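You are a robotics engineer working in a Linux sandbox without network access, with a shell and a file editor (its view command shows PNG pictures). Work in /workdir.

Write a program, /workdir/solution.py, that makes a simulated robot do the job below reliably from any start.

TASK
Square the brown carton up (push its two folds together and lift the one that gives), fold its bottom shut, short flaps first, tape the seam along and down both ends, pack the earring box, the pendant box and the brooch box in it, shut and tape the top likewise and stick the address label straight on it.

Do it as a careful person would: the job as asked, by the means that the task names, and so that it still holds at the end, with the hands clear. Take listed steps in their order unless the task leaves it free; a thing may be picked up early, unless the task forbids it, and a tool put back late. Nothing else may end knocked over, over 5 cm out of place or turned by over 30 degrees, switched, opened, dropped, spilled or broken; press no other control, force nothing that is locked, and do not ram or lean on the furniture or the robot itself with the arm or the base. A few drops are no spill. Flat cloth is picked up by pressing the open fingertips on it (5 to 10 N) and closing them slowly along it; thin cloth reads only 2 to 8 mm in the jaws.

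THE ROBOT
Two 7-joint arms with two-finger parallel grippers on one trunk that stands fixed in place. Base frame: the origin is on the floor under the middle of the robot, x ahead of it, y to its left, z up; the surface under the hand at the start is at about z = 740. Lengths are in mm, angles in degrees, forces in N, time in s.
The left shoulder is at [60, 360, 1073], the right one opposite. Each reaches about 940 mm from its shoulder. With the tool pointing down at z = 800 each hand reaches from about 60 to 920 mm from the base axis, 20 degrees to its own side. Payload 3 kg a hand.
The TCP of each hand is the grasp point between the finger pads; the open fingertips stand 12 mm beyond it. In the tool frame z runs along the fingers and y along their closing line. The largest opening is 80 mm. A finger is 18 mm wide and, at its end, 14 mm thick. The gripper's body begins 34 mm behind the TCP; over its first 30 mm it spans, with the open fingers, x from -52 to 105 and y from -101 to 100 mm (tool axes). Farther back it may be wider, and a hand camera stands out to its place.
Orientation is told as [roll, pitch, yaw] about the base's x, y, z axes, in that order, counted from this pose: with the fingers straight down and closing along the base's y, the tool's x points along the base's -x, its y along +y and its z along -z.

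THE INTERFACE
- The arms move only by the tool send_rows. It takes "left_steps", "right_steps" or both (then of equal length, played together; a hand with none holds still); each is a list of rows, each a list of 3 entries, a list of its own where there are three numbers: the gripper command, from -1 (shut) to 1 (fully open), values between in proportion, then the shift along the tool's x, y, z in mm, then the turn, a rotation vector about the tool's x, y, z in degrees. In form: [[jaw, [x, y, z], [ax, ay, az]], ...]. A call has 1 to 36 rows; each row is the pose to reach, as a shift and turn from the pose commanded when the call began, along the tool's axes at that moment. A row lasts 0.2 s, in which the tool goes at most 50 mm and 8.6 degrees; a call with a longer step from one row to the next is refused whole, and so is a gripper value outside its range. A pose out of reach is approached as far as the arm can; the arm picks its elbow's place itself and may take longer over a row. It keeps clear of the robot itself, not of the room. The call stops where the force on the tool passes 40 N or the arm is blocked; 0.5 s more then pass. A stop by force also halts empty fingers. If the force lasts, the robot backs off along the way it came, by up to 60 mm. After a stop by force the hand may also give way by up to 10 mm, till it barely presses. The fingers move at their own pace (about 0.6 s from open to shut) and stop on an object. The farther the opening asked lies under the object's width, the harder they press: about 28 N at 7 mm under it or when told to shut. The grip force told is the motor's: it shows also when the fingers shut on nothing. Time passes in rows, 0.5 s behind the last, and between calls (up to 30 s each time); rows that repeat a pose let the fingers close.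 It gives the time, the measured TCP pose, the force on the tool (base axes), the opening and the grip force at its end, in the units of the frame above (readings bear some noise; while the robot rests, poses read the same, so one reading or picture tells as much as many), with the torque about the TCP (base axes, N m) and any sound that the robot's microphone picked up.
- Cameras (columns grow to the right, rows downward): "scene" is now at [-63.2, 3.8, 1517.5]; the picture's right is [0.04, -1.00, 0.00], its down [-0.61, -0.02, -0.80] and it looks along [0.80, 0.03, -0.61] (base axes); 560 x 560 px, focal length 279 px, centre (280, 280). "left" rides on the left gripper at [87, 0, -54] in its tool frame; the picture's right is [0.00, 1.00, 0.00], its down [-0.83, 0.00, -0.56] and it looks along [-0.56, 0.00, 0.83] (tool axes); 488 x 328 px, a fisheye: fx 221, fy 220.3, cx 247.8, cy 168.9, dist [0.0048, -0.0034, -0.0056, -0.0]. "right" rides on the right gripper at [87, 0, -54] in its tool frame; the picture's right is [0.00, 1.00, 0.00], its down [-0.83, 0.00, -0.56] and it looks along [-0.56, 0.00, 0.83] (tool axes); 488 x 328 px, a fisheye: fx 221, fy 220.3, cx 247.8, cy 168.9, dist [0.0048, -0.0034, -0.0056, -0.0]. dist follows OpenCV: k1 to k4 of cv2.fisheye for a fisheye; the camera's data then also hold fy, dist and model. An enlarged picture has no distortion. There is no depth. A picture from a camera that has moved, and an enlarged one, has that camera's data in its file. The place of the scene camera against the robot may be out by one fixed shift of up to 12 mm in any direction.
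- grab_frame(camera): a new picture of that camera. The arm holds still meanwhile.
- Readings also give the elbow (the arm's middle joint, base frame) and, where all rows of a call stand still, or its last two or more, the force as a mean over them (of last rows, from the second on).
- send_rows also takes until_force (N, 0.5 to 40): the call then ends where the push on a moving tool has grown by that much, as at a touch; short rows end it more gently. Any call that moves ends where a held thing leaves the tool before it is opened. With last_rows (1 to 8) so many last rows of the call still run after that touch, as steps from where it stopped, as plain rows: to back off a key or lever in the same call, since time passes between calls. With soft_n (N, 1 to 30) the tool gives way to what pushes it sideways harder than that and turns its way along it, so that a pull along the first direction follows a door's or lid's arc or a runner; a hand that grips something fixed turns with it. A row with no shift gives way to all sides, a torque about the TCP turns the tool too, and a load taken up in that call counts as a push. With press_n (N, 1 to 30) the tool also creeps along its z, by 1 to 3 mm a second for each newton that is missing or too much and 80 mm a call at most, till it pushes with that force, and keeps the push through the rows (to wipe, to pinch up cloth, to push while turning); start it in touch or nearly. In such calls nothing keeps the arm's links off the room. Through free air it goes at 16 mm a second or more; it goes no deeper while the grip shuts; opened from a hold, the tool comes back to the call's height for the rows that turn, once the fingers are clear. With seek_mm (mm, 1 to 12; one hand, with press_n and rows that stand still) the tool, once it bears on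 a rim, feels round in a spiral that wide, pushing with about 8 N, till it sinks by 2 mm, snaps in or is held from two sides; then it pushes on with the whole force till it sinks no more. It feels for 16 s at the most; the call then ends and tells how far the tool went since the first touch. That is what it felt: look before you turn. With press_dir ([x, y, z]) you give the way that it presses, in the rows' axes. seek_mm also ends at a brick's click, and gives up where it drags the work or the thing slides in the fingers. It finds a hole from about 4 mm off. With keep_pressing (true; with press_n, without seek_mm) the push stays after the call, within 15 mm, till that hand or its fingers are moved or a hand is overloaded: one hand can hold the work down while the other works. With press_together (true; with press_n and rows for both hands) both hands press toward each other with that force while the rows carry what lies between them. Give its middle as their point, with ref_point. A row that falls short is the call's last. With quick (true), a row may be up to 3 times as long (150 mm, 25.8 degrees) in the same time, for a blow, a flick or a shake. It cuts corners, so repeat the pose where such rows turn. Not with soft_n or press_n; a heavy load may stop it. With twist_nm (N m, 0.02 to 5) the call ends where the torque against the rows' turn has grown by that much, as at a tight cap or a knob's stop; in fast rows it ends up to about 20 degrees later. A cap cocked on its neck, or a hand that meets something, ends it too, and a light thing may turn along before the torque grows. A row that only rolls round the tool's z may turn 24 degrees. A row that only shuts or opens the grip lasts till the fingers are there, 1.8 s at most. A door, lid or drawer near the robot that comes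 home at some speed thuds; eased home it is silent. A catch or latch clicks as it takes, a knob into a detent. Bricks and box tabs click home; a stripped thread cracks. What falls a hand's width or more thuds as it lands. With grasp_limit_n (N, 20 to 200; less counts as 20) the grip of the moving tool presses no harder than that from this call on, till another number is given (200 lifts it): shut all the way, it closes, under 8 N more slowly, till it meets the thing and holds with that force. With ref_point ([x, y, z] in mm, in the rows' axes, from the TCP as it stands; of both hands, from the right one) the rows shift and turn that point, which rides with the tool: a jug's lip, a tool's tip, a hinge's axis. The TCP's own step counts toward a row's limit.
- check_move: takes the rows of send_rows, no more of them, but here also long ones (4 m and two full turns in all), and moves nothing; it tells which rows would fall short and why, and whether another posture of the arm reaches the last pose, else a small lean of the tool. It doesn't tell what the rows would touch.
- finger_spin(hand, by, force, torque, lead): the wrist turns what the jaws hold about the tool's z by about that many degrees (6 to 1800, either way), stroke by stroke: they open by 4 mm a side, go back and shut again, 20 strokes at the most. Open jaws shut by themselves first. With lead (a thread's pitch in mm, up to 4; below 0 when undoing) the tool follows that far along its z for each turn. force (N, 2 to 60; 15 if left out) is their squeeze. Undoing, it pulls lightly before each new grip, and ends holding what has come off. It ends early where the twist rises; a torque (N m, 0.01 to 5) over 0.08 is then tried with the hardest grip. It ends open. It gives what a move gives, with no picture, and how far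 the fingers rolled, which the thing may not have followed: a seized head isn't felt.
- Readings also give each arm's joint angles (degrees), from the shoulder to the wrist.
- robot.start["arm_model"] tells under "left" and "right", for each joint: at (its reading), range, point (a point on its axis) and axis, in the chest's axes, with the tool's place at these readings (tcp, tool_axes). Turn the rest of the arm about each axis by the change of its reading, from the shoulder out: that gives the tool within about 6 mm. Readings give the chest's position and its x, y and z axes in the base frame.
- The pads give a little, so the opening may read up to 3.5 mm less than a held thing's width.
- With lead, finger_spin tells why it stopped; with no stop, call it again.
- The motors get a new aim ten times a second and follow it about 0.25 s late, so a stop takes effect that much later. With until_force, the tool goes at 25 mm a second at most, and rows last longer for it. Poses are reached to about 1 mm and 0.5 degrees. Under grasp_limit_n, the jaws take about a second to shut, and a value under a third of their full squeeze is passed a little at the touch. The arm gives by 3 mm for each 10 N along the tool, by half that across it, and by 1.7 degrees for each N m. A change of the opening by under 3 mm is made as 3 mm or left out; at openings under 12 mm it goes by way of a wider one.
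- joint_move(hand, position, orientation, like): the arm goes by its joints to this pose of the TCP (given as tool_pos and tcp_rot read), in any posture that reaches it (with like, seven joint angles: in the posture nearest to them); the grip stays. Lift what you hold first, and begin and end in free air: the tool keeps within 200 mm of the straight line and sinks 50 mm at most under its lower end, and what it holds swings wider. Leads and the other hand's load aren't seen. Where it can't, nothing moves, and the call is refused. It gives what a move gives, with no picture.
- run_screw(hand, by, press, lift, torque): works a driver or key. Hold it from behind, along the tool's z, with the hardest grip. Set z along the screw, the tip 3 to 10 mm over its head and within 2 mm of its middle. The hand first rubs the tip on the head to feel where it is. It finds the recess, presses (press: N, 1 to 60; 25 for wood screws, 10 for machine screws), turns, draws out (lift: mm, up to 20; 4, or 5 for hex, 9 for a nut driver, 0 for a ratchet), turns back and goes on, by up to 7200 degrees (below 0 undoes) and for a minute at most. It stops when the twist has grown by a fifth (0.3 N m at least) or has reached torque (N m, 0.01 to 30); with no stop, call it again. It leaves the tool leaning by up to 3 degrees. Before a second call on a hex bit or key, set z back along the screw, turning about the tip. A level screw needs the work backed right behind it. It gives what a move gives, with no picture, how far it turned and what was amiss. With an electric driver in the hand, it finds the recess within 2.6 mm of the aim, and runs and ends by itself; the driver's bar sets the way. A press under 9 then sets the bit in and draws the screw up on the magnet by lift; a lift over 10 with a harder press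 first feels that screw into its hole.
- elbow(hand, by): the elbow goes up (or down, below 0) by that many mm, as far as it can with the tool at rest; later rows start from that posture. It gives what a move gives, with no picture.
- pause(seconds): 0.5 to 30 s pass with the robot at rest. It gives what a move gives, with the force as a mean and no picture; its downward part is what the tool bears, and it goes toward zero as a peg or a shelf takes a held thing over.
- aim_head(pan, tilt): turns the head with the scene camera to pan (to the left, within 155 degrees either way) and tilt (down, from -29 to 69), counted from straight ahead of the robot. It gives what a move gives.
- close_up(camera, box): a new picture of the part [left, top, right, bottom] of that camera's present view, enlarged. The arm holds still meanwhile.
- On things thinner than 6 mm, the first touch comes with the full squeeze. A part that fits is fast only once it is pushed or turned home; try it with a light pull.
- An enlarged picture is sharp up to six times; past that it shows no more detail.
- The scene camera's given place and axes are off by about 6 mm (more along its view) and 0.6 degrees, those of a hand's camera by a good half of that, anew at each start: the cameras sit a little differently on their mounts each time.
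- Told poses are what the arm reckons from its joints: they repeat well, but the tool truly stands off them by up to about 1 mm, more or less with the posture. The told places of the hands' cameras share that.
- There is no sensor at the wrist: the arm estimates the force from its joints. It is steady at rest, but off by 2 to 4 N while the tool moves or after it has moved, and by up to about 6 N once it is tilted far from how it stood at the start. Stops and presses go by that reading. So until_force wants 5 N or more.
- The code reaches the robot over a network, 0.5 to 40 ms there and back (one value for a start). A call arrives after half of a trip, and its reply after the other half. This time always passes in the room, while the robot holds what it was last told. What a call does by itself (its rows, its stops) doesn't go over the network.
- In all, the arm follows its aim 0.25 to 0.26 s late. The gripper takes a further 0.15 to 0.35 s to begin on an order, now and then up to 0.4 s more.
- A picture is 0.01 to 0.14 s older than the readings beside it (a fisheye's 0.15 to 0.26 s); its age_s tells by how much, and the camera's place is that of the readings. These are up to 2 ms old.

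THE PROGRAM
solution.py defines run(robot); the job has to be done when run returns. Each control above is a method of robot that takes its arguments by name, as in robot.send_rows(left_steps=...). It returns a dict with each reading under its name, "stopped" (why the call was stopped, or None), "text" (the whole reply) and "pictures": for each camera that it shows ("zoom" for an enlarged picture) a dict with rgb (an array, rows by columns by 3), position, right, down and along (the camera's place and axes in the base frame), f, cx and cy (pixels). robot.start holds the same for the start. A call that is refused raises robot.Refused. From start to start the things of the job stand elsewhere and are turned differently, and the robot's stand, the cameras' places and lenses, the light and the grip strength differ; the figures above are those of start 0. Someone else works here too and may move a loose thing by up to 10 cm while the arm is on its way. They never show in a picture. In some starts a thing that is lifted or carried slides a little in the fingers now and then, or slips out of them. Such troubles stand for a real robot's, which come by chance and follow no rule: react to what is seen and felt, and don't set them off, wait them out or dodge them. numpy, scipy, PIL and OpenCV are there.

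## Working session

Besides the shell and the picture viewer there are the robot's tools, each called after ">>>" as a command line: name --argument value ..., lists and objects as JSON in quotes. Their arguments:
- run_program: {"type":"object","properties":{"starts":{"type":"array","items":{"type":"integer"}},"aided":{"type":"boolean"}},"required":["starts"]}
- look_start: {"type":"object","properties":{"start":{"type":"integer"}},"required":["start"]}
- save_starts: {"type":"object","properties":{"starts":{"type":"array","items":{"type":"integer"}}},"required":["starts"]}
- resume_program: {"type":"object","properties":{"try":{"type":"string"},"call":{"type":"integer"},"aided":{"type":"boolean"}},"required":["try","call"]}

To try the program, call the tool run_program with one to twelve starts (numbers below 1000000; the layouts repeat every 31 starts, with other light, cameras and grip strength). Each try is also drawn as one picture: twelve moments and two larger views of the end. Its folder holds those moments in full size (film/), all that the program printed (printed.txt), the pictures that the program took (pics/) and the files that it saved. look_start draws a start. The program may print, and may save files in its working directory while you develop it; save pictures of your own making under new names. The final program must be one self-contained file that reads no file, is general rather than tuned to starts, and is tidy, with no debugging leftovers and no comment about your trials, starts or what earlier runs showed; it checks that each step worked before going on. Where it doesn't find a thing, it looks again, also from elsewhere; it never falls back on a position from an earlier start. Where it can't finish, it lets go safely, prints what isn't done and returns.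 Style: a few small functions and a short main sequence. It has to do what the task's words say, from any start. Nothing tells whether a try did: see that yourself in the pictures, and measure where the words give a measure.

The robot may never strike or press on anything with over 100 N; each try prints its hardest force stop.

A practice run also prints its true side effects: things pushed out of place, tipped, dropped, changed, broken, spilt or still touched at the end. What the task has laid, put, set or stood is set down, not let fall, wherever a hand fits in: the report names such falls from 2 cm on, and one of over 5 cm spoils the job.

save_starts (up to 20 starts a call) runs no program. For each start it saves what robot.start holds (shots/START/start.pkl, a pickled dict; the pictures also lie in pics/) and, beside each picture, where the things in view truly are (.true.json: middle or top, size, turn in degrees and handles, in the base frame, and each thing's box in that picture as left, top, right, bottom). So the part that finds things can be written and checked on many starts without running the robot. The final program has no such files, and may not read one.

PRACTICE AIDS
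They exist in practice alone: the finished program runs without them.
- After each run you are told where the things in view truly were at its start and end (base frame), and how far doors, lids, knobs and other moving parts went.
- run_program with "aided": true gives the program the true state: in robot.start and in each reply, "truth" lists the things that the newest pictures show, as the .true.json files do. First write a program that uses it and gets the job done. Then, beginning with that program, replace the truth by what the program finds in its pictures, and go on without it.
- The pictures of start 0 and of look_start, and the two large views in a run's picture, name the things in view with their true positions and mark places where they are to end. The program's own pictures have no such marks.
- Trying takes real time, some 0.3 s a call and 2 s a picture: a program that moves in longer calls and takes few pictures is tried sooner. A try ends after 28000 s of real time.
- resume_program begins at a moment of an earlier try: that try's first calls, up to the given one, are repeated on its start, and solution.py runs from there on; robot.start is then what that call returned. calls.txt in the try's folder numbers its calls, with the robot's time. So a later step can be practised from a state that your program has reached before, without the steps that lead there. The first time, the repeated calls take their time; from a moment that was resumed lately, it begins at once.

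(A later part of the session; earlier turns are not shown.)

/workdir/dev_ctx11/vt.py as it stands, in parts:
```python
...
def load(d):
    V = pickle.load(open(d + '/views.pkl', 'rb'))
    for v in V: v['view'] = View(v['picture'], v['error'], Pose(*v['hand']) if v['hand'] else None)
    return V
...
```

>>> run_program --starts '[124,15,23,28,3,7]' --aided true

```text
start 124: the program ran to its end; ended at 127 s after 83 calls; force stops 0; side effects: none; picture: runs/080_start124/film.png
truly, at the start (base frame, mm): brown carton middle [729.0, -187.0, 742.0], turned -104.0 degrees; earring box middle [606.0, 71.0, 755.0], turned -10.0 degrees; brown carton inside top [686.0, -177.0, 818.0], turned -104.0 degrees; pendant box middle [721.0, 157.0, 754.0], turned -142.0 degrees; brooch box middle [675.0, 249.0, 756.0], turned 178.0 degrees; address label middle [804.0, 21.0, 815.0], turned -90.0 degrees; brown carton back bottom flap middle [607.0, -311.0, 751.0], turned to 0.0 degrees (shut 90.0, open 0.0); brown carton right bottom flap middle [602.0, -346.0, 744.0], turned to -0.0 degrees (shut 90.0, open 0.0); brown carton back wall middle [693.0, -333.0, 751.0], turned to 178.0 degrees (shut 90.0, open 0.0); brown carton front bottom flap middle [643.0, -166.0, 742.0], turned to 0.0 degrees (shut 90.0, open 0.0); brown carton left bottom flap middle [655.0, -133.0, 748.0], turned to 0.0 degrees (shut 90.0, open 0.0); brown carton back top flap middle [779.0, -354.0, 751.0], turned to 0.0 degrees (shut 90.0, open 0.0); brown carton left wall middle [738.0, -153.0, 748.0], turned to 2.0 degrees (shut 90.0, open 0.0); red tape gun middle [725.0, -541.0, 769.0], turned 8.0 degrees; label feeder middle [830.0, 21.0, 777.0], turned -90.0 degrees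; brown carton left top flap middle [820.0, -174.0, 748.0], turned to 0.0 degrees (shut 90.0, open 0.0)
truly, at the end (base frame, mm): brown carton middle [730.0, -187.0, 742.0], turned -104.0 degrees; earring box middle [606.0, 71.0, 755.0], turned -10.0 degrees; brown carton inside top [686.0, -176.0, 818.0], turned -104.0 degrees; pendant box middle [721.0, 157.0, 754.0], turned -142.0 degrees; brooch box middle [675.0, 249.0, 756.0], turned 178.0 degrees; address label middle [804.0, 21.0, 815.0], turned -90.0 degrees; red tape gun middle [686.0, -451.0, 792.0], turned -102.0 degrees; brown carton back top flap middle [779.0, -354.0, 751.0], turned to 0.4 degrees (shut 90.0, open 0.0); brown carton back wall middle [693.0, -332.0, 751.0], turned to 178.0 degrees (shut 90.0, open 0.0); brown carton back bottom flap middle [607.0, -310.0, 751.0], turned to -0.1 degrees (shut 90.0, open 0.0); brown carton right bottom flap middle [602.0, -345.0, 745.0], turned to 0.3 degrees (shut 90.0, open 0.0); brown carton front top flap middle [816.0, -209.0, 742.0], turned to 0.3 degrees (shut 90.0, open 0.0); carton leaflet middle [1011.0, -264.0, 873.0], turned -90.0 degrees; brown carton left top flap middle [821.0, -174.0, 748.0], turned to 0.1 degrees (shut 90.0, open 0.0); brown carton left wall middle [738.0, -153.0, 748.0], turned to 2.0 degrees (shut 90.0, open 0.0); brown carton front bottom flap middle [644.0, -165.0, 742.0], turned to 0.0 degrees (shut 90.0, open 0.0)
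truly, parts that move: brown carton back bottom flap turns from 90 (shut) to 0 (open) degrees: 0 at the start, -0.2 to 0 on the way, -0.1 at the end; brown carton right bottom flap turns from 90 (shut) to 0 (open) degrees: -0 at the start, -0 to 0.4 on the way, 0.3 at the end; brown carton back wall turns from 90 (shut) to 0 (open) degrees: 178 at the start, 178 to 178 on the way, 178 at the end; brown carton front bottom flap turns from 90 (shut) to 0 (open) degrees: 0 at the start, 0 to 0.1 on the way, 0 at the end; brown carton left bottom flap turns from 90 (shut) to 0 (open) degrees: 0 at the start, 0 to 0.2 on the way, 0.2 at the end; brown carton back top flap turns from 90 (shut) to 0 (open) degrees: 0 at the start, 0 to 0.4 on the way, 0.4 at the end; brown carton left wall turns from 90 (shut) to 0 (open) degrees: 2 at the start, 2 to 2 on the way, 2 at the end; brown carton left top flap turns from 90 (shut) to 0 (open) degrees: 0 at the start, 0 to 0.1 on the way, 0.1 at the end
DROP 16 31 ([688.0, -453.0, 776.0], -43.0, 3)
DROP 18 26 ([686.0, -451.0, 792.0], -102.0, 90)
the tape gun is not to be seen

start 15: the program ran to its end; ended at 103 s after 64 calls; force stops 0; side effects: none; picture: runs/080_start15/film.png
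truly, at the start (base frame, mm): brown carton middle [673.0, -141.0, 742.0], turned -82.0 degrees; earring box middle [674.0, 140.0, 755.0], turned -143.0 degrees; brown carton inside top [629.0, -148.0, 818.0], turned -82.0 degrees; pendant box middle [776.0, 242.0, 754.0], turned 165.0 degrees; brooch box middle [786.0, 50.0, 756.0], turned -171.0 degrees; address label middle [895.0, 163.0, 815.0], turned -112.0 degrees; brown carton back bottom flap middle [606.0, -302.0, 751.0], turned to 0.0 degrees (shut 90.0, open 0.0); brown carton back wall middle [694.0, -290.0, 751.0], turned to 178.0 degrees (shut 90.0, open 0.0); brown carton back top flap middle [782.0, -278.0, 751.0], turned to 0.0 degrees (shut 90.0, open 0.0); brown carton front bottom flap middle [585.0, -154.0, 742.0], turned to 0.0 degrees (shut 90.0, open 0.0); brown carton left bottom flap middle [584.0, -118.0, 748.0], turned to 0.0 degrees (shut 90.0, open 0.0); brown carton left wall middle [668.0, -107.0, 748.0], turned to 2.0 degrees (shut 90.0, open 0.0); label feeder middle [919.0, 153.0, 777.0], turned -112.0 degrees; brown carton front top flap middle [761.0, -129.0, 742.0], turned to 0.0 degrees (shut 90.0, open 0.0); brown carton left top flap middle [753.0, -95.0, 748.0], turned to 0.0 degrees (shut 90.0, open 0.0)
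truly, at the end (base frame, mm): brown carton middle [673.0, -141.0, 742.0], turned -82.0 degrees; earring box middle [674.0, 140.0, 755.0], turned -143.0 degrees; brown carton inside top [629.0, -148.0, 818.0], turned -82.0 degrees; pendant box middle [776.0, 242.0, 754.0], turned 165.0 degrees; brooch box middle [786.0, 50.0, 756.0], turned -171.0 degrees; address label middle [895.0, 163.0, 815.0], turned -112.0 degrees; red tape gun middle [691.0, -244.0, 840.0], turned 166.0 degrees; brown carton back top flap middle [782.0, -278.0, 751.0], turned to 0.3 degrees (shut 90.0, open 0.0); brown carton back wall middle [694.0, -290.0, 751.0], turned to 178.0 degrees (shut 90.0, open 0.0); brown carton right bottom flap middle [615.0, -337.0, 744.0], turned to 0.0 degrees (shut 90.0, open 0.0); brown carton back bottom flap middle [606.0, -302.0, 751.0], turned to 0.0 degrees (shut 90.0, open 0.0); carton leaflet middle [1030.0, -230.0, 873.0], turned -92.0 degrees; brown carton front top flap middle [761.0, -129.0, 742.0], turned to 0.3 degrees (shut 90.0, open 0.0); brown carton left top flap middle [752.0, -95.0, 748.0], turned to 0.1 degrees (shut 90.0, open 0.0); brown carton left wall middle [668.0, -107.0, 748.0], turned to 2.0 degrees (shut 90.0, open 0.0); brown carton front bottom flap middle [585.0, -154.0, 742.0], turned to 0.1 degrees (shut 90.0, open 0.0)
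truly, parts that move: brown carton back bottom flap turns from 90 (shut) to 0 (open) degrees: 0 at the start, 0 to 0 on the way, 0 at the end; brown carton back wall turns from 90 (shut) to 0 (open) degrees: 178 at the start, 178 to 178 on the way, 178 at the end; brown carton back top flap turns from 90 (shut) to 0 (open) degrees: 0 at the start, 0 to 0.3 on the way, 0.3 at the end; brown carton front bottom flap turns from 90 (shut) to 0 (open) degrees: 0 at the start, 0 to 0.1 on the way, 0.1 at the end; brown carton left bottom flap turns from 90 (shut) to 0 (open) degrees: 0 at the start, 0 to 0 on the way, 0 at the end; brown carton left wall turns from 90 (shut) to 0 (open) degrees: 2 at the start, 2 to 2 on the way, 2 at the end; brown carton front top flap turns from 90 (shut) to 0 (open) degrees: 0 at the start, 0 to 0.3 on the way, 0.3 at the end; brown carton left top flap turns from 90 (shut) to 0 (open) degrees: 0 at the start, 0 to 0.1 on the way, 0.1 at the end
DROP 28 32 ([691.0, -244.0, 840.0], 166.0, 90)
the tape gun is not to be seen

start 23: the program ran to its end; ended at 121 s after 78 calls; force stops 0; side effects: none; picture: runs/080_start23/film.png
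truly, at the start (base frame, mm): brown carton middle [705.0, -203.0, 742.0], turned -77.0 degrees; earring box middle [758.0, -5.0, 755.0], turned 154.0 degrees; brown carton inside top [661.0, -213.0, 818.0], turned -77.0 degrees; pendant box middle [696.0, 188.0, 754.0], turned -93.0 degrees; brooch box middle [877.0, -12.0, 756.0], turned 0.0 degrees; address label middle [838.0, 142.0, 815.0], turned -83.0 degrees; brown carton front bottom flap middle [618.0, -223.0, 742.0], turned to 0.0 degrees (shut 90.0, open 0.0); brown carton left bottom flap middle [614.0, -188.0, 748.0], turned to 0.0 degrees (shut 90.0, open 0.0); brown carton back bottom flap middle [652.0, -369.0, 751.0], turned to 0.0 degrees (shut 90.0, open 0.0); brown carton left wall middle [697.0, -169.0, 748.0], turned to 2.0 degrees (shut 90.0, open 0.0); brown carton back wall middle [739.0, -349.0, 751.0], turned to 178.0 degrees (shut 90.0, open 0.0); label feeder middle [864.0, 145.0, 777.0], turned -83.0 degrees; brown carton left top flap middle [780.0, -150.0, 748.0], turned to 0.0 degrees (shut 90.0, open 0.0); brown carton front top flap middle [791.0, -183.0, 742.0], turned to 0.0 degrees (shut 90.0, open 0.0); brown carton back top flap middle [825.0, -329.0, 751.0], turned to 0.0 degrees (shut 90.0, open 0.0)
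truly, at the end (base frame, mm): brown carton middle [705.0, -203.0, 743.0], turned -77.0 degrees; earring box middle [758.0, -5.0, 755.0], turned 154.0 degrees; brown carton inside top [662.0, -214.0, 819.0], turned -77.0 degrees; pendant box middle [696.0, 188.0, 754.0], turned -93.0 degrees; brooch box middle [877.0, -12.0, 756.0], turned 0.0 degrees; address label middle [838.0, 142.0, 815.0], turned -83.0 degrees; red tape gun middle [703.0, -469.0, 792.0], turned -98.0 degrees; brown carton back wall middle [739.0, -349.0, 751.0], turned to 178.0 degrees (shut 90.0, open 0.0); brown carton back top flap middle [825.0, -329.0, 750.0], turned to 0.4 degrees (shut 90.0, open 0.0); brown carton back bottom flap middle [652.0, -369.0, 750.0], turned to 0.5 degrees (shut 90.0, open 0.0); brown carton right bottom flap middle [664.0, -402.0, 744.0], turned to -0.0 degrees (shut 90.0, open 0.0); brown carton front top flap middle [792.0, -183.0, 743.0], turned to 0.3 degrees (shut 90.0, open 0.0); brown carton front bottom flap middle [618.0, -223.0, 743.0], turned to 0.2 degrees (shut 90.0, open 0.0); brown carton left wall middle [697.0, -169.0, 749.0], turned to 2.0 degrees (shut 90.0, open 0.0); brown carton left top flap middle [780.0, -150.0, 749.0], turned to 0.1 degrees (shut 90.0, open 0.0); carton leaflet middle [1050.0, -273.0, 873.0], turned -89.0 degrees
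truly, parts that move: brown carton front bottom flap turns from 90 (shut) to 0 (open) degrees: 0 at the start, 0 to 0.2 on the way, 0.2 at the end; brown carton left bottom flap turns from 90 (shut) to 0 (open) degrees: 0 at the start, 0 to 0 on the way, 0 at the end; brown carton back bottom flap turns from 90 (shut) to 0 (open) degrees: 0 at the start, 0 to 0.5 on the way, 0.5 at the end; brown carton left wall turns from 90 (shut) to 0 (open) degrees: 2 at the start, 2 to 2 on the way, 2 at the end; brown carton back wall turns from 90 (shut) to 0 (open) degrees: 178 at the start, 178 to 178 on the way, 178 at the end; brown carton left top flap turns from 90 (shut) to 0 (open) degrees: 0 at the start, 0 to 0.1 on the way, 0.1 at the end; brown carton front top flap turns from 90 (shut) to 0 (open) degrees: 0 at the start, 0 to 0.3 on the way, 0.3 at the end; brown carton back top flap turns from 90 (shut) to 0 (open) degrees: 0 at the start, 0 to 0.4 on the way, 0.4 at the end
DROP 24 32 ([703.0, -469.0, 792.0], -98.0, 90)
the tape gun is not to be seen

start 28: the program ran to its end; ended at 104 s after 64 calls; force stops 0; side effects: none; picture: runs/080_start28/film.png
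truly, at the start (base frame, mm): brown carton middle [679.0, -154.0, 742.0], turned -84.0 degrees; earring box middle [618.0, 64.0, 755.0], turned -135.0 degrees; brown carton inside top [635.0, -159.0, 818.0], turned -84.0 degrees; pendant box middle [713.0, 58.0, 754.0], turned -2.0 degrees; brooch box middle [658.0, 216.0, 756.0], turned -20.0 degrees; address label middle [828.0, 102.0, 815.0], turned -75.0 degrees; brown carton back bottom flap middle [607.0, -312.0, 751.0], turned to 0.0 degrees (shut 90.0, open 0.0); brown carton front bottom flap middle [591.0, -163.0, 742.0], turned to 0.0 degrees (shut 90.0, open 0.0); brown carton left bottom flap middle [591.0, -128.0, 748.0], turned to 0.0 degrees (shut 90.0, open 0.0); brown carton back wall middle [695.0, -303.0, 751.0], turned to 178.0 degrees (shut 90.0, open 0.0); brown carton left wall middle [675.0, -119.0, 748.0], turned to 2.0 degrees (shut 90.0, open 0.0); brown carton back top flap middle [783.0, -293.0, 751.0], turned to 0.0 degrees (shut 90.0, open 0.0); brown carton front top flap middle [767.0, -144.0, 742.0], turned to 0.0 degrees (shut 90.0, open 0.0); brown carton left top flap middle [760.0, -110.0, 748.0], turned to 0.0 degrees (shut 90.0, open 0.0); label feeder middle [853.0, 109.0, 777.0], turned -75.0 degrees
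truly, at the end (base frame, mm): brown carton middle [680.0, -153.0, 746.0], turned -84.0 degrees; earring box middle [618.0, 64.0, 755.0], turned -135.0 degrees; brown carton inside top [636.0, -160.0, 822.0], turned -84.0 degrees; pendant box middle [713.0, 58.0, 754.0], turned -2.0 degrees; brooch box middle [658.0, 216.0, 756.0], turned -20.0 degrees; address label middle [828.0, 102.0, 815.0], turned -75.0 degrees; red tape gun middle [639.0, -408.0, 792.0], turned -98.0 degrees; brown carton back top flap middle [783.0, -293.0, 749.0], turned to 0.1 degrees (shut 90.0, open 0.0); brown carton back wall middle [695.0, -302.0, 749.0], turned to 178.0 degrees (shut 90.0, open 0.0); brown carton right bottom flap middle [614.0, -345.0, 742.0], turned to -0.0 degrees (shut 90.0, open 0.0); brown carton back bottom flap middle [606.0, -311.0, 749.0], turned to 0.4 degrees (shut 90.0, open 0.0); carton leaflet middle [967.0, -210.0, 873.0], turned -92.0 degrees; brown carton front top flap middle [768.0, -144.0, 746.0], turned to 0.4 degrees (shut 90.0, open 0.0); brown carton left top flap middle [761.0, -110.0, 753.0], turned to -0.0 degrees (shut 90.0, open 0.0); brown carton left wall middle [676.0, -118.0, 753.0], turned to 2.0 degrees (shut 90.0, open 0.0); brown carton front bottom flap middle [591.0, -162.0, 746.0], turned to -0.0 degrees (shut 90.0, open 0.0)
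truly, parts that move: brown carton back bottom flap turns from 90 (shut) to 0 (open) degrees: 0 at the start, 0 to 0.4 on the way, 0.4 at the end; brown carton front bottom flap turns from 90 (shut) to 0 (open) degrees: 0 at the start, 0 to 0 on the way, -0 at the end; brown carton left bottom flap turns from 90 (shut) to 0 (open) degrees: 0 at the start, 0 to 0.1 on the way, 0.1 at the end; brown carton back wall turns from 90 (shut) to 0 (open) degrees: 178 at the start, 178 to 178 on the way, 178 at the end; brown carton left wall turns from 90 (shut) to 0 (open) degrees: 2 at the start, 2 to 2 on the way, 2 at the end; brown carton back top flap turns from 90 (shut) to 0 (open) degrees: 0 at the start, 0 to 0.1 on the way, 0.1 at the end; brown carton front top flap turns from 90 (shut) to 0 (open) degrees: 0 at the start, 0 to 0.4 on the way, 0.4 at the end; brown carton left top flap turns from 90 (shut) to 0 (open) degrees: 0 at the start, 0 to 0 on the way, -0 at the end
DROP 23 30 ([639.0, -408.0, 792.0], -98.0, 90)
the tape gun is not to be seen

start 3: the program ran to its end; ended at 98 s after 64 calls; force stops 0; side effects: none; picture: runs/080_start3/film.png
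truly, at the start (base frame, mm): brown carton middle [680.0, -186.0, 742.0], turned -74.0 degrees; earring box middle [620.0, 41.0, 755.0], turned 161.0 degrees; brown carton inside top [637.0, -198.0, 818.0], turned -74.0 degrees; pendant box middle [681.0, 157.0, 754.0], turned 137.0 degrees; brooch box middle [705.0, -12.0, 756.0], turned 13.0 degrees; address label middle [879.0, 11.0, 815.0], turned -98.0 degrees; brown carton left bottom flap middle [588.0, -175.0, 748.0], turned to 0.0 degrees (shut 90.0, open 0.0); brown carton front bottom flap middle [594.0, -210.0, 742.0], turned to 0.0 degrees (shut 90.0, open 0.0); brown carton back bottom flap middle [635.0, -354.0, 751.0], turned to 0.0 degrees (shut 90.0, open 0.0); brown carton left wall middle [670.0, -152.0, 748.0], turned to 2.0 degrees (shut 90.0, open 0.0); brown carton back wall middle [720.0, -330.0, 751.0], turned to 178.0 degrees (shut 90.0, open 0.0); brown carton left top flap middle [752.0, -129.0, 748.0], turned to 0.0 degrees (shut 90.0, open 0.0); brown carton back top flap middle [806.0, -306.0, 751.0], turned to 0.0 degrees (shut 90.0, open 0.0)
truly, at the end (base frame, mm): brown carton middle [680.0, -185.0, 746.0], turned -75.0 degrees; earring box middle [620.0, 41.0, 755.0], turned 161.0 degrees; brown carton inside top [637.0, -200.0, 822.0], turned -75.0 degrees; pendant box middle [681.0, 157.0, 754.0], turned 137.0 degrees; brooch box middle [705.0, -12.0, 756.0], turned 13.0 degrees; address label middle [879.0, 11.0, 815.0], turned -98.0 degrees; red tape gun middle [781.0, -424.0, 773.0], turned -113.0 degrees; brown carton back wall middle [719.0, -330.0, 749.0], turned to 178.0 degrees (shut 90.0, open 0.0); brown carton back top flap middle [805.0, -307.0, 749.0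], turned to 0.2 degrees (shut 90.0, open 0.0); carton leaflet middle [976.0, -304.0, 873.0], turned -88.0 degrees; brown carton back bottom flap middle [634.0, -354.0, 749.0], turned to 0.1 degrees (shut 90.0, open 0.0); brown carton right bottom flap middle [647.0, -386.0, 742.0], turned to 0.2 degrees (shut 90.0, open 0.0); brown carton front top flap middle [765.0, -162.0, 746.0], turned to -0.0 degrees (shut 90.0, open 0.0); brown carton left wall middle [671.0, -152.0, 753.0], turned to 2.0 degrees (shut 90.0, open 0.0); brown carton front bottom flap middle [594.0, -209.0, 746.0], turned to -0.0 degrees (shut 90.0, open 0.0); brown carton left top flap middle [752.0, -129.0, 753.0], turned to 0.1 degrees (shut 90.0, open 0.0)
truly, parts that move: brown carton left bottom flap turns from 90 (shut) to 0 (open) degrees: 0 at the start, 0 to 0.2 on the way, 0.2 at the end; brown carton front bottom flap turns from 90 (shut) to 0 (open) degrees: 0 at the start, 0 to 0 on the way, -0 at the end; brown carton back bottom flap turns from 90 (shut) to 0 (open) degrees: 0 at the start, 0 to 0.1 on the way, 0.1 at the end; brown carton left wall turns from 90 (shut) to 0 (open) degrees: 2 at the start, 2 to 2 on the way, 2 at the end; brown carton back wall turns from 90 (shut) to 0 (open) degrees: 178 at the start, 178 to 178 on the way, 178 at the end; brown carton left top flap turns from 90 (shut) to 0 (open) degrees: 0 at the start, 0 to 0.1 on the way, 0.1 at the end; brown carton back top flap turns from 90 (shut) to 0 (open) degrees: 0 at the start, 0 to 0.2 on the way, 0.2 at the end; brown carton right bottom flap turns from 90 (shut) to 0 (open) degrees: -0 at the start, -0 to 0.2 on the way, 0.2 at the end
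DROP 20 31 ([781.0, -424.0, 773.0], -113.0, 178)
the tape gun is not to be seen

start 7: the program ran to its end; ended at 87 s after 61 calls; force stops 0; side effects: none; picture: runs/080_start7/film.png
truly, at the start (base frame, mm): brown carton middle [715.0, -220.0, 742.0], turned -90.0 degrees; earring box middle [597.0, 0.0, 755.0], turned -44.0 degrees; brown carton inside top [670.0, -220.0, 818.0], turned -90.0 degrees; pendant box middle [584.0, 166.0, 754.0], turned -99.0 degrees; brooch box middle [735.0, 62.0, 756.0], turned -167.0 degrees; address label middle [840.0, 35.0, 815.0], turned -90.0 degrees; brown carton back bottom flap middle [626.0, -370.0, 751.0], turned to 0.0 degrees (shut 90.0, open 0.0); brown carton front bottom flap middle [626.0, -220.0, 742.0], turned to 0.0 degrees (shut 90.0, open 0.0); brown carton left bottom flap middle [630.0, -185.0, 748.0], turned to 0.0 degrees (shut 90.0, open 0.0); brown carton back wall middle [715.0, -370.0, 751.0], turned to 178.0 degrees (shut 90.0, open 0.0); brown carton left wall middle [715.0, -185.0, 748.0], turned to 2.0 degrees (shut 90.0, open 0.0); label feeder middle [866.0, 35.0, 777.0], turned -90.0 degrees; brown carton back top flap middle [804.0, -370.0, 751.0], turned to 0.0 degrees (shut 90.0, open 0.0); brown carton front top flap middle [804.0, -220.0, 742.0], turned to 0.0 degrees (shut 90.0, open 0.0); brown carton left top flap middle [800.0, -185.0, 748.0], turned to 0.0 degrees (shut 90.0, open 0.0)
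truly, at the end (base frame, mm): brown carton middle [716.0, -219.0, 746.0], turned -91.0 degrees; earring box middle [597.0, 0.0, 755.0], turned -44.0 degrees; brown carton inside top [672.0, -221.0, 822.0], turned -91.0 degrees; pendant box middle [584.0, 166.0, 754.0], turned -99.0 degrees; brooch box middle [735.0, 62.0, 756.0], turned -167.0 degrees; address label middle [840.0, 35.0, 815.0], turned -90.0 degrees; red tape gun middle [657.0, -467.0, 792.0], turned -100.0 degrees; brown carton back top flap middle [804.0, -370.0, 749.0], turned to 0.2 degrees (shut 90.0, open 0.0); brown carton back wall middle [715.0, -369.0, 749.0], turned to 178.0 degrees (shut 90.0, open 0.0); brown carton back bottom flap middle [626.0, -368.0, 749.0], turned to 0.4 degrees (shut 90.0, open 0.0); brown carton right bottom flap middle [630.0, -403.0, 742.0], turned to 0.0 degrees (shut 90.0, open 0.0); carton leaflet middle [1006.0, -295.0, 873.0], turned -90.0 degrees; brown carton front top flap middle [805.0, -220.0, 746.0], turned to 0.0 degrees (shut 90.0, open 0.0); brown carton left top flap middle [802.0, -185.0, 753.0], turned to 0.3 degrees (shut 90.0, open 0.0); brown carton left wall middle [717.0, -184.0, 753.0], turned to 2.0 degrees (shut 90.0, open 0.0); brown carton front bottom flap middle [628.0, -218.0, 746.0], turned to 0.0 degrees (shut 90.0, open 0.0)
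truly, parts that move: brown carton back bottom flap turns from 90 (shut) to 0 (open) degrees: 0 at the start, 0 to 0.4 on the way, 0.4 at the end; brown carton front bottom flap turns from 90 (shut) to 0 (open) degrees: 0 at the start, 0 to 0 on the way, 0 at the end; brown carton left bottom flap turns from 90 (shut) to 0 (open) degrees: 0 at the start, 0 to 0 on the way, 0 at the end; brown carton back wall turns from 90 (shut) to 0 (open) degrees: 178 at the start, 178 to 178 on the way, 178 at the end; brown carton left wall turns from 90 (shut) to 0 (open) degrees: 2 at the start, 2 to 2 on the way, 2 at the end; brown carton back top flap turns from 90 (shut) to 0 (open) degrees: 0 at the start, 0 to 0.2 on the way, 0.2 at the end; brown carton front top flap turns from 90 (shut) to 0 (open) degrees: 0 at the start, 0 to 0 on the way, 0 at the end; brown carton left top flap turns from 90 (shut) to 0 (open) degrees: 0 at the start, 0 to 0.3 on the way, 0.3 at the end
trouble a move was stopped: stopped in row 5 (right hand): the held thing left the tool; the commanded pose is now the measured one
DROP 22 30 ([657.0, -467.0, 792.0], -100.0, 90)
the tape gun is not to be seen
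```

```bash
cd /workdir; sed -n 98,116p runs/079_start119/log.txt | cut -c1-260; echo; sed -n 368,392p runs/079_start152/log.txt | cut -c1-250 | sed 's/ear:.*bro:[0-9,/-]* //'
```

```text
#149 raise_fold:14 lF[0 26 4]w78 rF[0 -26 -1]w79 Lw=2 bro:626,-177,742/-91/0 ear:584,260,755/90/0 pen:664,261,754/-90/0 bro:755,261,756/-90/0 add:828,80,815/-65/0  
#151 raise_fold:15 lF[1 1 5]w78 rF[0 -6 -1]w79 Lw=78 bro:626,-177,747/-91/3 ear:584,260,755/90/0 pen:664,261,754/-90/0 bro:755,261,756/-90/0 add:828,80,815/-65/0  
#152 raise_fold:16 lF[1 -2 6]w78 rF[0 -1 -1]w79 Lw=24 bro:626,-178,746/-91/2 ear:584,260,755/90/0 pen:664,261,754/-90/0 bro:755,261,756/-90/0 add:828,80,815/-65/0  
#153 raise_fold:17 lF[2 -2 -2]w78 rF[1 -2 -2]w79 Lw=24 bro:626,-178,742/-91/0 ear:584,260,755/90/0 pen:664,261,754/-90/0 bro:755,261,756/-90/0 add:828,80,815/-65/0  
#154 park:3 lF[0 0 -1]w78 rF[1 0 0]w79  bro:626,-178,742/-91/0 ear:584,260,755/90/0 pen:664,261,754/-90/0 bro:755,261,756/-90/0 add:828,80,815/-65/0 red:744,-554,769/-1/0  
   see #155 s lying [ 627 -178  -91   25] 0.79 err [1.2 0.2 0.1]
== #155 square_up t=235 21:54:21
#156 break_creases:19 lF[1 -1 -1]w78 rF[-1 -1 -1]w16 Lw=24 bro:626,-178,742/-91/0 ear:584,260,755/90/0 pen:664,261,754/-90/0 bro:755,261,756/-90/0 add:828,80,815/-65/0  
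#157 break_creases:20 lF[2 0 0]w78 rF[1 -1 -1]w16 Lw=24 bro:626,-178,742/-91/0 ear:584,260,755/90/0 pen:664,261,754/-90/0 bro:755,261,756/-90/0 add:828,80,815/-65/0  
#158 break_creases:21 lF[0 3 -5]w78 rF[-1 -6 5]w33 Lw=82 bro:627,-181,744/-91/1 ear:584,260,755/90/0 pen:664,261,754/-90/0 bro:755,261,756/-90/0 add:828,80,815/-65/0  
#159 break_creases:22 lF[1 2 0]w78 rF[1 -3 0]w37 Lw=81 bro:627,-179,742/-91/0 ear:584,260,755/90/0 pen:664,261,754/-90/0 bro:755,261,756/-90/0 add:828,80,815/-65/0  STOP stopped in row 3 (left hand): the force on the tool passed its limit at 40 N (the readings
TROUBLE a move was stopped: stopped in row 3 (left hand): the force on the tool passed its limit at 40 N (the readings are from after the stop); the commanded pose is now the measured one lF[1 2 0]w78 rF[1 -3 0]w37 Lw=81 bro:627,-179,742/-91/0 ear:584,260,755/
#161 grip:5 lF[1 1 0]w78 rF[0 -3 0]w36 Lw=81 bro:627,-180,742/-91/0 ear:584,260,755/90/0 pen:664,261,754/-90/0 bro:755,261,756/-90/0 add:828,80,815/-65/0  
#162 let_go:6 lF[2 -3 -2]w78 rF[0 -1 -1]w35 Lw=49 bro:628,-124,753/-91/6 ear:584,260,755/90/0 pen:664,261,754/-90/0 bro:755,261,756/-90/0 add:828,80,815/-65/0  
#163 grip:5 lF[2 -3 -1]w78 rF[0 -1 -1]w48 Lw=48 bro:628,-124,751/-91/5 ear:584,260,755/90/0 pen:664,261,754/-90/0 bro:755,261,756/-90/0 add:828,80,815/-65/0  
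#164 let_go:6 lF[2 -2 -2]w78 rF[1 0 -1]w48 Lw=30 bro:628,-119,742/-91/0 ear:584,260,755/90/0 pen:664,261,754/-90/0 bro:755,261,756/-90/0 add:828,80,815/-65/0  
#165 park:3 lF[1 1 -2]w78 rF[1 -1 0]w80  bro:628,-119,742/-91/0 ear:584,260,755/90/0 pen:664,261,754/-90/0 bro:755,261,756/-90/0 add:828,80,815/-65/0 red:744,-553,769/1/0  
#167 park:3 lF[1 1 0]w78 rF[1 0 -1]w80  bro:628,-119,742/-91/0 ear:584,260,755/90/0 pen:664,261,754/-90/0 bro:755,261,756/-90/0 add:828,80,815/-65/0 red:744,-553,769/1/0  
   see #168 s lying [ 630 -119  -91   31] 0.28,0.80 err [ 1.6  0.5 -0.3]

#392 lay_label:10 lF[5 2 6]w0g29 rF[-6 -2 20]w0 Bt=90 Ft=90 Lt=90 Lw=88 Rt=90 bro:633,-257,792/176/90 add:646,-148,857/-94/1  
#393 lay_label:12 lF[2 3 -1]w14 rF[-5 -2 20]w0 Bt=90 Ft=90 Lt=90 Lw=88 Rt=90 bro:633,-257,792/176/90 add:643,-147,856/-94/11  
#394 lay_label:13 lF[2 2 -1]w14 rF[-5 -2 20]w0 Bt=90 Ft=90 Lt=90 Lw=88 Rt=90 bro:633,-257,792/176/90 add:642,-147,845/-94/0  
#395 lay_label:14 lF[2 3 -1]w14 rF[1 -1 0]w0 Bt=90 Ft=90 Lt=90 Lw=88 Rt=90 bro:633,-257,792/176/90 add:642,-147,845/-94/0  
#396 park:3 lF[2 1 1]w78 rF[0 0 0]w80 Bt=90 Ft=90 Lt=90 Rt=90 bro:633,-257,792/176/90 add:642,-147,845/-94/0  
   see #397 s standing [ 636 -180   -4] 0.69,0.80,0.80 err [-1.9  0.   0.4]
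   see #398 s address label [ 642 -147   -4] 1.00 err [ 0.3 -0.2 -0.2]
== #398 press_label t=967 22:07:46
   see #399 s address label [ 642 -147   -4] 1.00 err [ 0.3 -0.2 -0.2]
#400 dab_label:4 lF[3 2 2]w78 rF[0 -1 0]w0 Bt=90 Ft=90 Lt=90 Lw=88 Rt=90 bro:633,-257,792/176/90 add:642,-147,845/-94/0  
#402 dab_label:6 lF[2 1 2]w78 rF[0 0 -1]w0 Bt=90 Ft=90 Lt=90 Lw=88 Rt=90 bro:634,-257,792/176/90 add:642,-147,845/-94/0  
#404 dab_label:6 lF[3 2 2]w78 rF[-1 0 -1]w22 Bt=90 Ft=90 Lt=90 Lw=88 Rt=90 bro:634,-257,792/176/90 add:642,-147,845/-94/0  
#406 dab_label:6 lF[2 1 1]w78 rF[-2 0 1]w44 Bt=90 Ft=90 Lt=90 Lw=88 Rt=90 bro:634,-256,792/176/90 add:643,-146,845/-94/0  STOP stopped in row 4 (right hand): the force on the tool pa
TROUBLE a move was stopped: stopped in row 4 (right hand): the force on the tool passed its limit at 40 N (the readings are from after the stop); the commanded pose is now the measured one lF[2 1 1]w78 rF[-2 0 1]w44 Bt=90 Ft=90 Lt=90 Lw=88 Rt=90 bro:
#408 grip:5 lF[2 1 1]w78 rF[-1 1 0]w44 Bt=90 Ft=90 Lt=90 Lw=88 Rt=90 bro:634,-256,792/176/90 add:643,-146,845/-94/0  
#409 let_go:6 lF[2 1 1]w78 rF[-1 1 0]w44 Bt=90 Ft=90 Lt=89 Lw=88 Rt=89 bro:634,-256,792/176/90 add:643,-146,845/-94/0  
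#410 grip:5 lF[2 1 1]w78 rF[-1 1 0]w56 Bt=90 Ft=90 Lt=89 Lw=88 Rt=89 bro:634,-256,792/176/90 add:643,-146,845/-94/0  
#411 let_go:6 lF[3 1 1]w78 rF[0 0 0]w56 Bt=90 Ft=90 Lt=89 Lw=88 Rt=89 bro:634,-256,792/176/90 add:643,-146,845/-94/0  
#412 park:3 lF[3 1 3]w78 rF[-1 0 0]w78 Bt=90 Ft=90 Lt=89 Rt=89 bro:634,-256,792/176/90 add:643,-146,845/-94/0  
#413 park:3 lF[3 1 3]w78 rF[-1 0 0]w78 Bt=90 Ft=90 Lt=89 Rt=89 bro:634,-256,792/176/90 add:643,-146,845/-94/0  
   see #414 s standing [ 638 -180   -4] 0.71,0.80,0.80 err [-1.5 -0.2  0.3]
   see #415 s address label [ 644 -146   -4] 1.00 err [ 0.8 -0.4 -0.2]
#416 dab_label:4 lF[1 2 1]w78 rF[-2 0 1]w0 Bt=90 Ft=90 Lt=89 Lw=88 Rt=89 bro:634,-256,792/176/90 add:643,-146,845/-94/0  
#418 dab_label:6 lF[2 3 1]w78 rF[-1 0 0]w0 Bt=90 Ft=90 Lt=89 Lw=88 Rt=89 bro:635,-256,792/176/90 add:644,-146,845/-94/0  
#420 dab_label:6 lF[-1 1 1]w78 rF[0 0 -1]w22 Bt=90 Ft=90 Lt=89 Lw=88 Rt=89 bro:636,-255,792/176/90 add:645,-145,845/-94/0  
```

```bash
cd /workdir; cat dev/vt.py | head -60; cat > dev/t30.py <<'EOF'
import pickle, sys, numpy as np, cv2
ims=[]
for r in sys.argv[2:]:
    V=pickle.load(open(r+'/views.pkl','rb'))
    for v in V:
        if v.get('tag')==sys.argv[1]:
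            ims.append(cv2.resize(v['picture']['rgb'],(400,400)))
while len(ims)%3: ims.append(np.zeros_like(ims[0]))
cv2.imwrite('m.png', np.vstack([np.hstack(ims[i:i+3]) for i in range(0,len(ims),3)])[...,::-1])
EOF
python3 dev/t30.py dropped runs/080_*; grep -h STOP runs/080_*/log.txt | cut -c1-300
```

```text
import sys, pickle, glob, time, os, json
for f in ('p0_core', 'p1_see', 'p2_do', 'p3_box'): exec(open('/workdir/dev/%s.py' % f).read())
np.set_printoptions(precision=1, suppress=True, linewidth=200)
os.chdir('/workdir')
def overlay(view, blocks, S=2, crop=True):
    im = cv2.resize(view.picture['rgb'], None, fx=S, fy=S, interpolation=cv2.INTER_CUBIC).copy()
    m = view.match(blocks, 2); s = m.samples
    pp = view.project(on_blocks(blocks, s)[0])
    for p, a in zip(pp, m.met):
        cv2.circle(im, tuple(int(round(((v + .5) * S - .5) * 8)) for v in p), 10, (0, 255, 0) if a else (255, 0, 0), -1, cv2.LINE_AA, 3)
    if crop and len(pp):
        lo = np.maximum((pp.min(0) * S - 25).astype(int), 0); hi = (pp.max(0) * S + 25).astype(int); im = im[lo[1]:hi[1], lo[0]:hi[0]]
    return im
def sheet(ims, cols, w, f='/workdir/m.png'):
    ims = [cv2.resize(i, None, fx=min(w / i.shape[1], w / i.shape[0]), fy=min(w / i.shape[1], w / i.shape[0]), interpolation=cv2.INTER_AREA) for i in ims]
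    rows = []
    for r in range(0, len(ims), cols):
        h = max(i.shape[0] for i in ims[r:r + cols]); row = np.zeros((h, w * cols, 3), np.uint8)
        for k, i in enumerate(ims[r:r + cols]): row[:i.shape[0], k * w:k * w + i.shape[1]] = i[:, :w]
        rows.append(row)
    cv2.imwrite(f, np.vstack(rows)[:, :, ::-1])
def load(d):
    V = pickle.load(open(d + '/views.pkl', 'rb'))
    for v in V: v['view'] = View(v['picture'], v['error'], Pose(*v['hand']) if v['hand'] else None)
    return V
def true_box(v, n):
    t = v['truth'].get(n)
    return t and vec(*t['centre'][:2], t['yaw'] + 90 * (n == 'pendant box'))
def fake(view, edge=None):
    e = Eyes.__new__(Eyes); e.edge = edge; e.head = lambda *a: view; e.looks = lambda *a: [view]; e.hand = lambda *a: view
    return e
SH = []
_refine = refine
def refine(*a, **k):
    r = _refine(*a, **k); SH.append(round(r[1], 2)); return r
def shares():
    s = list(map(float, SH)); SH.clear(); return s
def layout(s):
    T = {}
    for c in ('scene', 'left', 'right'):
        for t in json.load(open(f'/workdir/shots/{s}/pics/000_{c}.true.json'))['things']: T[t['name']] = t
    return T
#21 bring_gun:7 lF[0 -1 1]w80 rF[0 1 0]w0g25  bro:715,-220,742/-90/0 ear:597,0,755/-44/0 pen:584,166,754/-99/0 bro:735,62,756/-167/0 add:840,35,815/-90/0 red:743,-586,769/-3/0  STOP stopped in row 5 (right hand): the held thing left the tool; the commanded pose is now the measured one
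```

View /workdir/m.png

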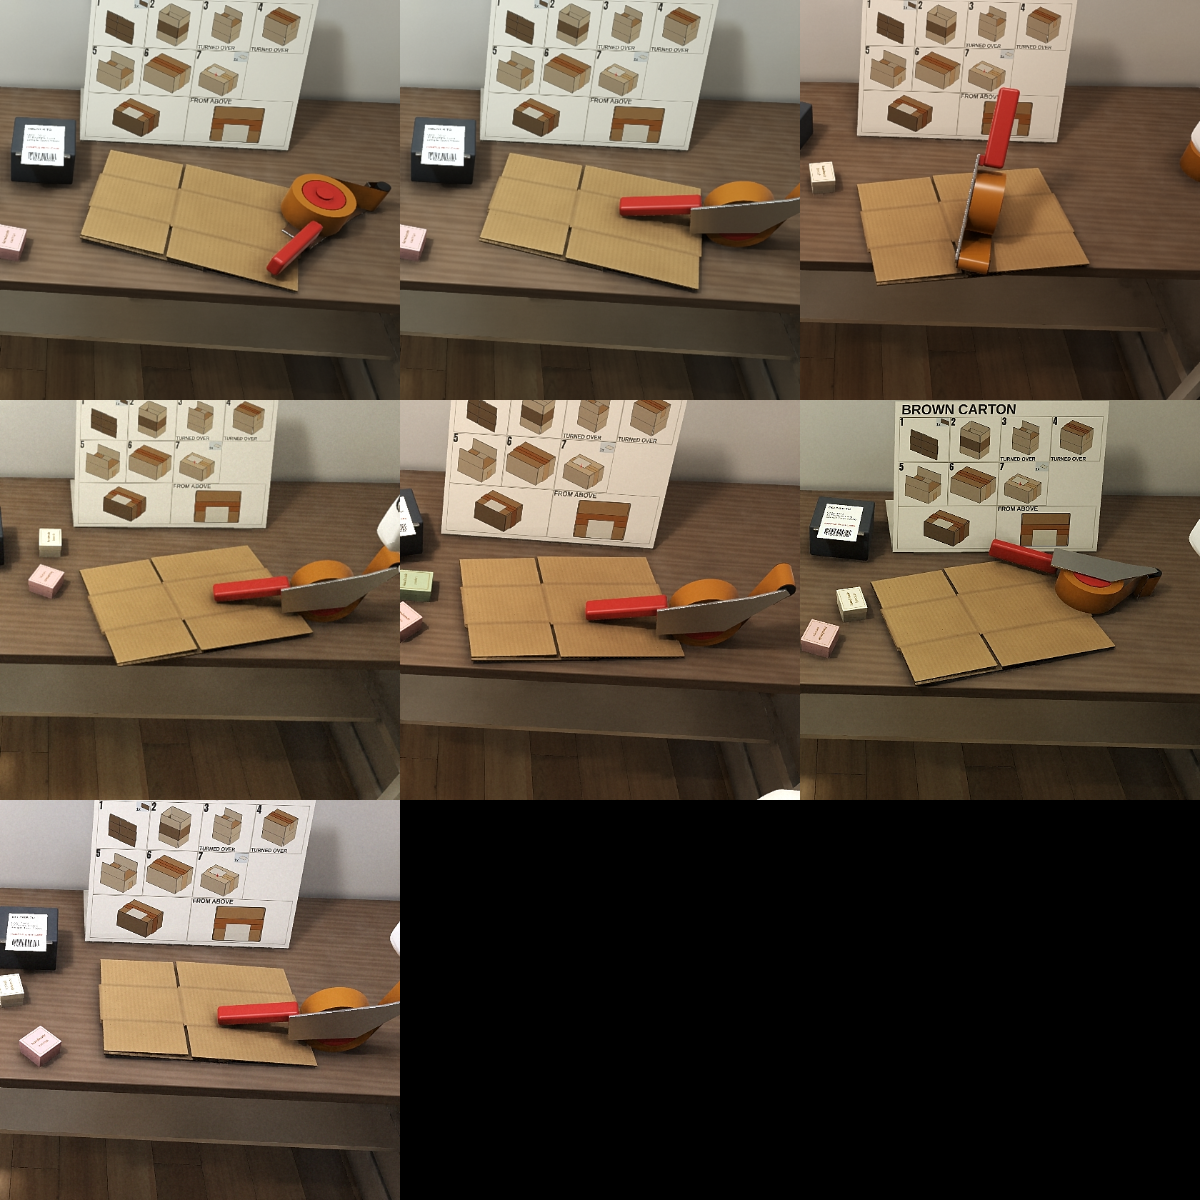

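```bash
cd /workdir; grep -E "held thing left" runs/0[6-8]*/log.txt | grep -v TROUBLE | sed -E 's/runs\///; s/\/log.txt//; s/ lF.*(red:[^ ]*).*STOP/ \1/; s/ lF.*STOP//; s/stopped in //; s/: the held.*//' | cut -c1-140
```

```text
060_start37:#57 put_down:2 row 4 (right hand)
060_start45:#325 pack:8 row 6 (left hand)
060_start60:#1668 put_down:2 row 5 (left hand)
060_start80:#239 pack:8 row 5 (left hand)
061_start101:#98 put_down:2 row 5 (left hand)
061_start102:#383 put_down:2 row 9 (right hand)
061_start122:#302 lower_in:7 row 14 (left hand)
061_start93:#162 tape_seam:6 row 28 (right hand)
063_start43:#24 trial:7 red:788,-528,769/-10/0 row 3 (right hand)
072_start106:#192 tape_seam:6 row 32 (right hand)
072_start112:#244 pack:8 row 8 (left hand)
072_start112:#261 pack:8 row 6 (left hand)
072_start116:#167 put_down:2 row 6 (right hand)
072_start117:#356 tape:9 red:738,-533,769/18/0 row 4 (right hand)
072_start118:#140 put_down:2 red:767,-522,769/7/0 row 23 (left hand)
078_start102:#38 run:15 red:770,-562,769/4/0 row 4 (right hand)
078_start117:#38 run:15 red:752,-533,769/17/0 row 5 (right hand)
079_start124:#269 lower_in:7 row 8 (left hand)
079_start124:#373 tape_seam:6 row 20 (right hand)
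079_start147:#165 take:6 row 2 (left hand)
079_start147:#437 hold_gun_aside:1 red:784,-652,769/19/0 row 8 (right hand)
080_start7:#21 bring_gun:7 red:743,-586,769/-3/0 row 5 (right hand)
```

```bash
cd /workdir; python3 brief.py runs/079_start116 | grep -v -E "^ see #[0-9]+ s standing|^ plan \[0(, 0)*\]$" | cut -c1-200 | head -70; grep -B3 -A8 "controller broke" runs/079_start139/log.txt | sed 's/ear:.*bro:[0-9,/-]* //' | cut -c1-220
```

```text
##### runs/079_start116
#0 look_round 21:50:01
 calibrated True 0.89 
 table Table(front=585, left=312) [675. -136. 740.]
#30 bring_near
 plan [6, 2, 5] pull ear r2/10 [698 30 63]; pull bro l1/35 [860 -42 0]; carr ear l0/0 [635 262 0]; carr pen l0/0 [715 262 0]; carr bro r0/45 [635 182 0];
 plan [3, 2, 5] pull bro l1/35 [860 -42 0]; carr ear l0/0 [635 262 0]; carr pen l0/0 [715 262 0]; carr bro r0/45 [635 182 0];
 plan [3, 2, 2] carr ear l0/0 [635 262 0]; carr pen l0/0 [715 262 0]; carr bro r0/45 [635 182 0];
 plan [0, 2, 2] carr pen l0/0 [715 262 0]; carr bro r0/45 [635 182 0];
 plan [0, 0, 2] carr bro r0/45 [635 182 0];
#183 open_up
#193 square_up #212 stand
#222 shut_short_flaps
#230 turn_seam_ahead
#238 shut_long_flaps
#245 tape
 taped False
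#289 tape_seam:21 HEARD snap
 taped True
#301 turn_upright
#318 open_wide
#324 earring
 see #334 pendant box NONE 0.53,0.57,0.60,0.56,0.56,0.56 None
#355 pendant
 see #356 s pendant box [628 181 -1] 0.67,0.67,0.58,0.57,0.56,0.57 err [-87.4 -81.7 -1.3]
 plan [5, 0]
TROUBLE the pendant box cannot be got at lF[-2 -2 -1]w78 rF[-1 -2 -1]w80 Ft=-46 bro:670,-213,792/167/90 ear:686,-131,759/77/0 pen:715,263,754/90/0 bro:635,182,756/0/0 add:838,142,815/-83/0
 see #384 s pendant box [628 181 -1] 0.67,0.57,0.57,0.58,0.54,0.57 err [-87.3 -81.7 -1.3]
 plan [5, 0]
TROUBLE the pendant box cannot be got at lF[1 -1 1]w78 rF[-1 -2 0]w80 Bt=-36 bro:698,-62,793/-13/90 ear:679,-146,759/-105/1 pen:715,263,754/90/0 bro:635,182,756/0/0 add:838,142,815/-83/0
 see #411 s pendant box [628 181 -1] 0.68,0.57,0.59,0.57,0.57,0.57 err [-87.3 -81.7 -1.4]
 see #411 brooch box NONE 0.64,0.49,0.54,0.64,0.29,0.52 None
 plan [5, 0]
TROUBLE the pendant box cannot be got at lF[-1 0 0]w78 rF[0 -1 -1]w80 Ft=-36 bro:670,-212,792/167/90 ear:685,-132,759/75/0 pen:715,263,754/90/0 bro:635,182,756/0/0 add:838,142,815/-83/0
 see #442 pendant box NONE 0.66,0.61,0.64,0.58,0.52,0.56 None
 see #442 brooch box NONE 0.63,0.42,0.51,0.63,0.31,0.51 None
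 see #446 l brooch box [635 181 3] 0.80,0.47,0.64,0.49,0.40,0.36 err [-0.3 -0.7 2.7]
#463 brooch
#480 shut_short_flaps
#488 turn_seam_ahead
#497 shut_long_flaps
#505 tape
 taped False
#535 tape_seam:21 HEARD snap
 taped True
#547 put_label_on
 see #548 address label NONE 0.41 None
#563 press_label
#575 put_gun_back end 22:16:07 22:16:07
The carton is packed, taped and labelled.

#456 lay_label:12 lF[0 1 -2]w14 rF[-2 1 14]w0 Bt=90 Ft=90 Lt=90 Lw=88 Rt=90 bro:673,-206,792/168/90 add:697,-101,856/-103/0  
#457 lay_label:13 lF[-1 0 -2]w14 rF[-2 2 14]w0 Bt=90 Ft=90 Lt=90 Lw=88 Rt=90 bro:673,-207,792/168/90 add:694,-100,845/-103/0  
#458 lay_label:14 lF[0 0 -3]w14 rF[0 0 0]w0 Bt=90 Ft=90 Lt=90 Lw=88 Rt=90 bro:673,-207,792/168/90 add:694,-100,845/-103/0  
#459 park:3 lF[0 0 -1]w67 rF[0 1 0]w64 Bt=90 Ft=90 Lt=90 Lw=88 Rt=90 bro:673,-207,792/168/90 add:694,-100,845/-103/0  STOP the controller broke the call off; the robot may have moved
TROUBLE a move was stopped: the controller broke the call off; the robot may have moved lF[0 0 -1]w67 rF[0 1 0]w64 Bt=90 Ft=90 Lt=90 Lw=88 Rt=90 bro:673,-207,792/168/90 add:694,-100,845/-103/0
#461 grip:5 lF[0 0 -1]w79 rF[0 1 0]w64 Bt=90 Ft=90 Lt=90 Lw=88 Rt=90 bro:673,-207,792/168/90 add:694,-100,845/-103/0  
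#462 let_go:6 lF[-1 0 -2]w79 rF[0 1 0]w64 Bt=90 Ft=90 Lt=90 Lw=88 Rt=90 bro:673,-207,792/168/90 add:694,-100,845/-103/0  
#463 grip:5 lF[-2 0 -2]w79 rF[0 1 0]w76 Bt=90 Ft=90 Lt=90 Lw=88 Rt=90 bro:673,-207,792/168/90 add:694,-100,845/-103/0  
#464 let_go:6 lF[-1 0 -2]w79 rF[0 -1 0]w76 Bt=90 Ft=90 Lt=90 Rt=90 bro:673,-207,792/168/90 add:694,-100,845/-103/0  
#465 park:3 lF[-1 0 -1]w79 rF[-1 0 0]w79 Ft=90 bro:673,-207,792/168/90 add:694,-100,845/-103/0  
#467 park:3 lF[0 0 -1]w79 rF[0 0 0]w79 Ft=90 bro:673,-207,792/168/90 add:694,-100,845/-103/0  
   see #468 s standing [ 688 -131  -13] 0.72,0.83,0.83 err [-1.4  1.1 -0.7]
   see #469 s address label [ 694 -100  -13] 1.00 err [ 0.4 -0.3 -0.2]
```

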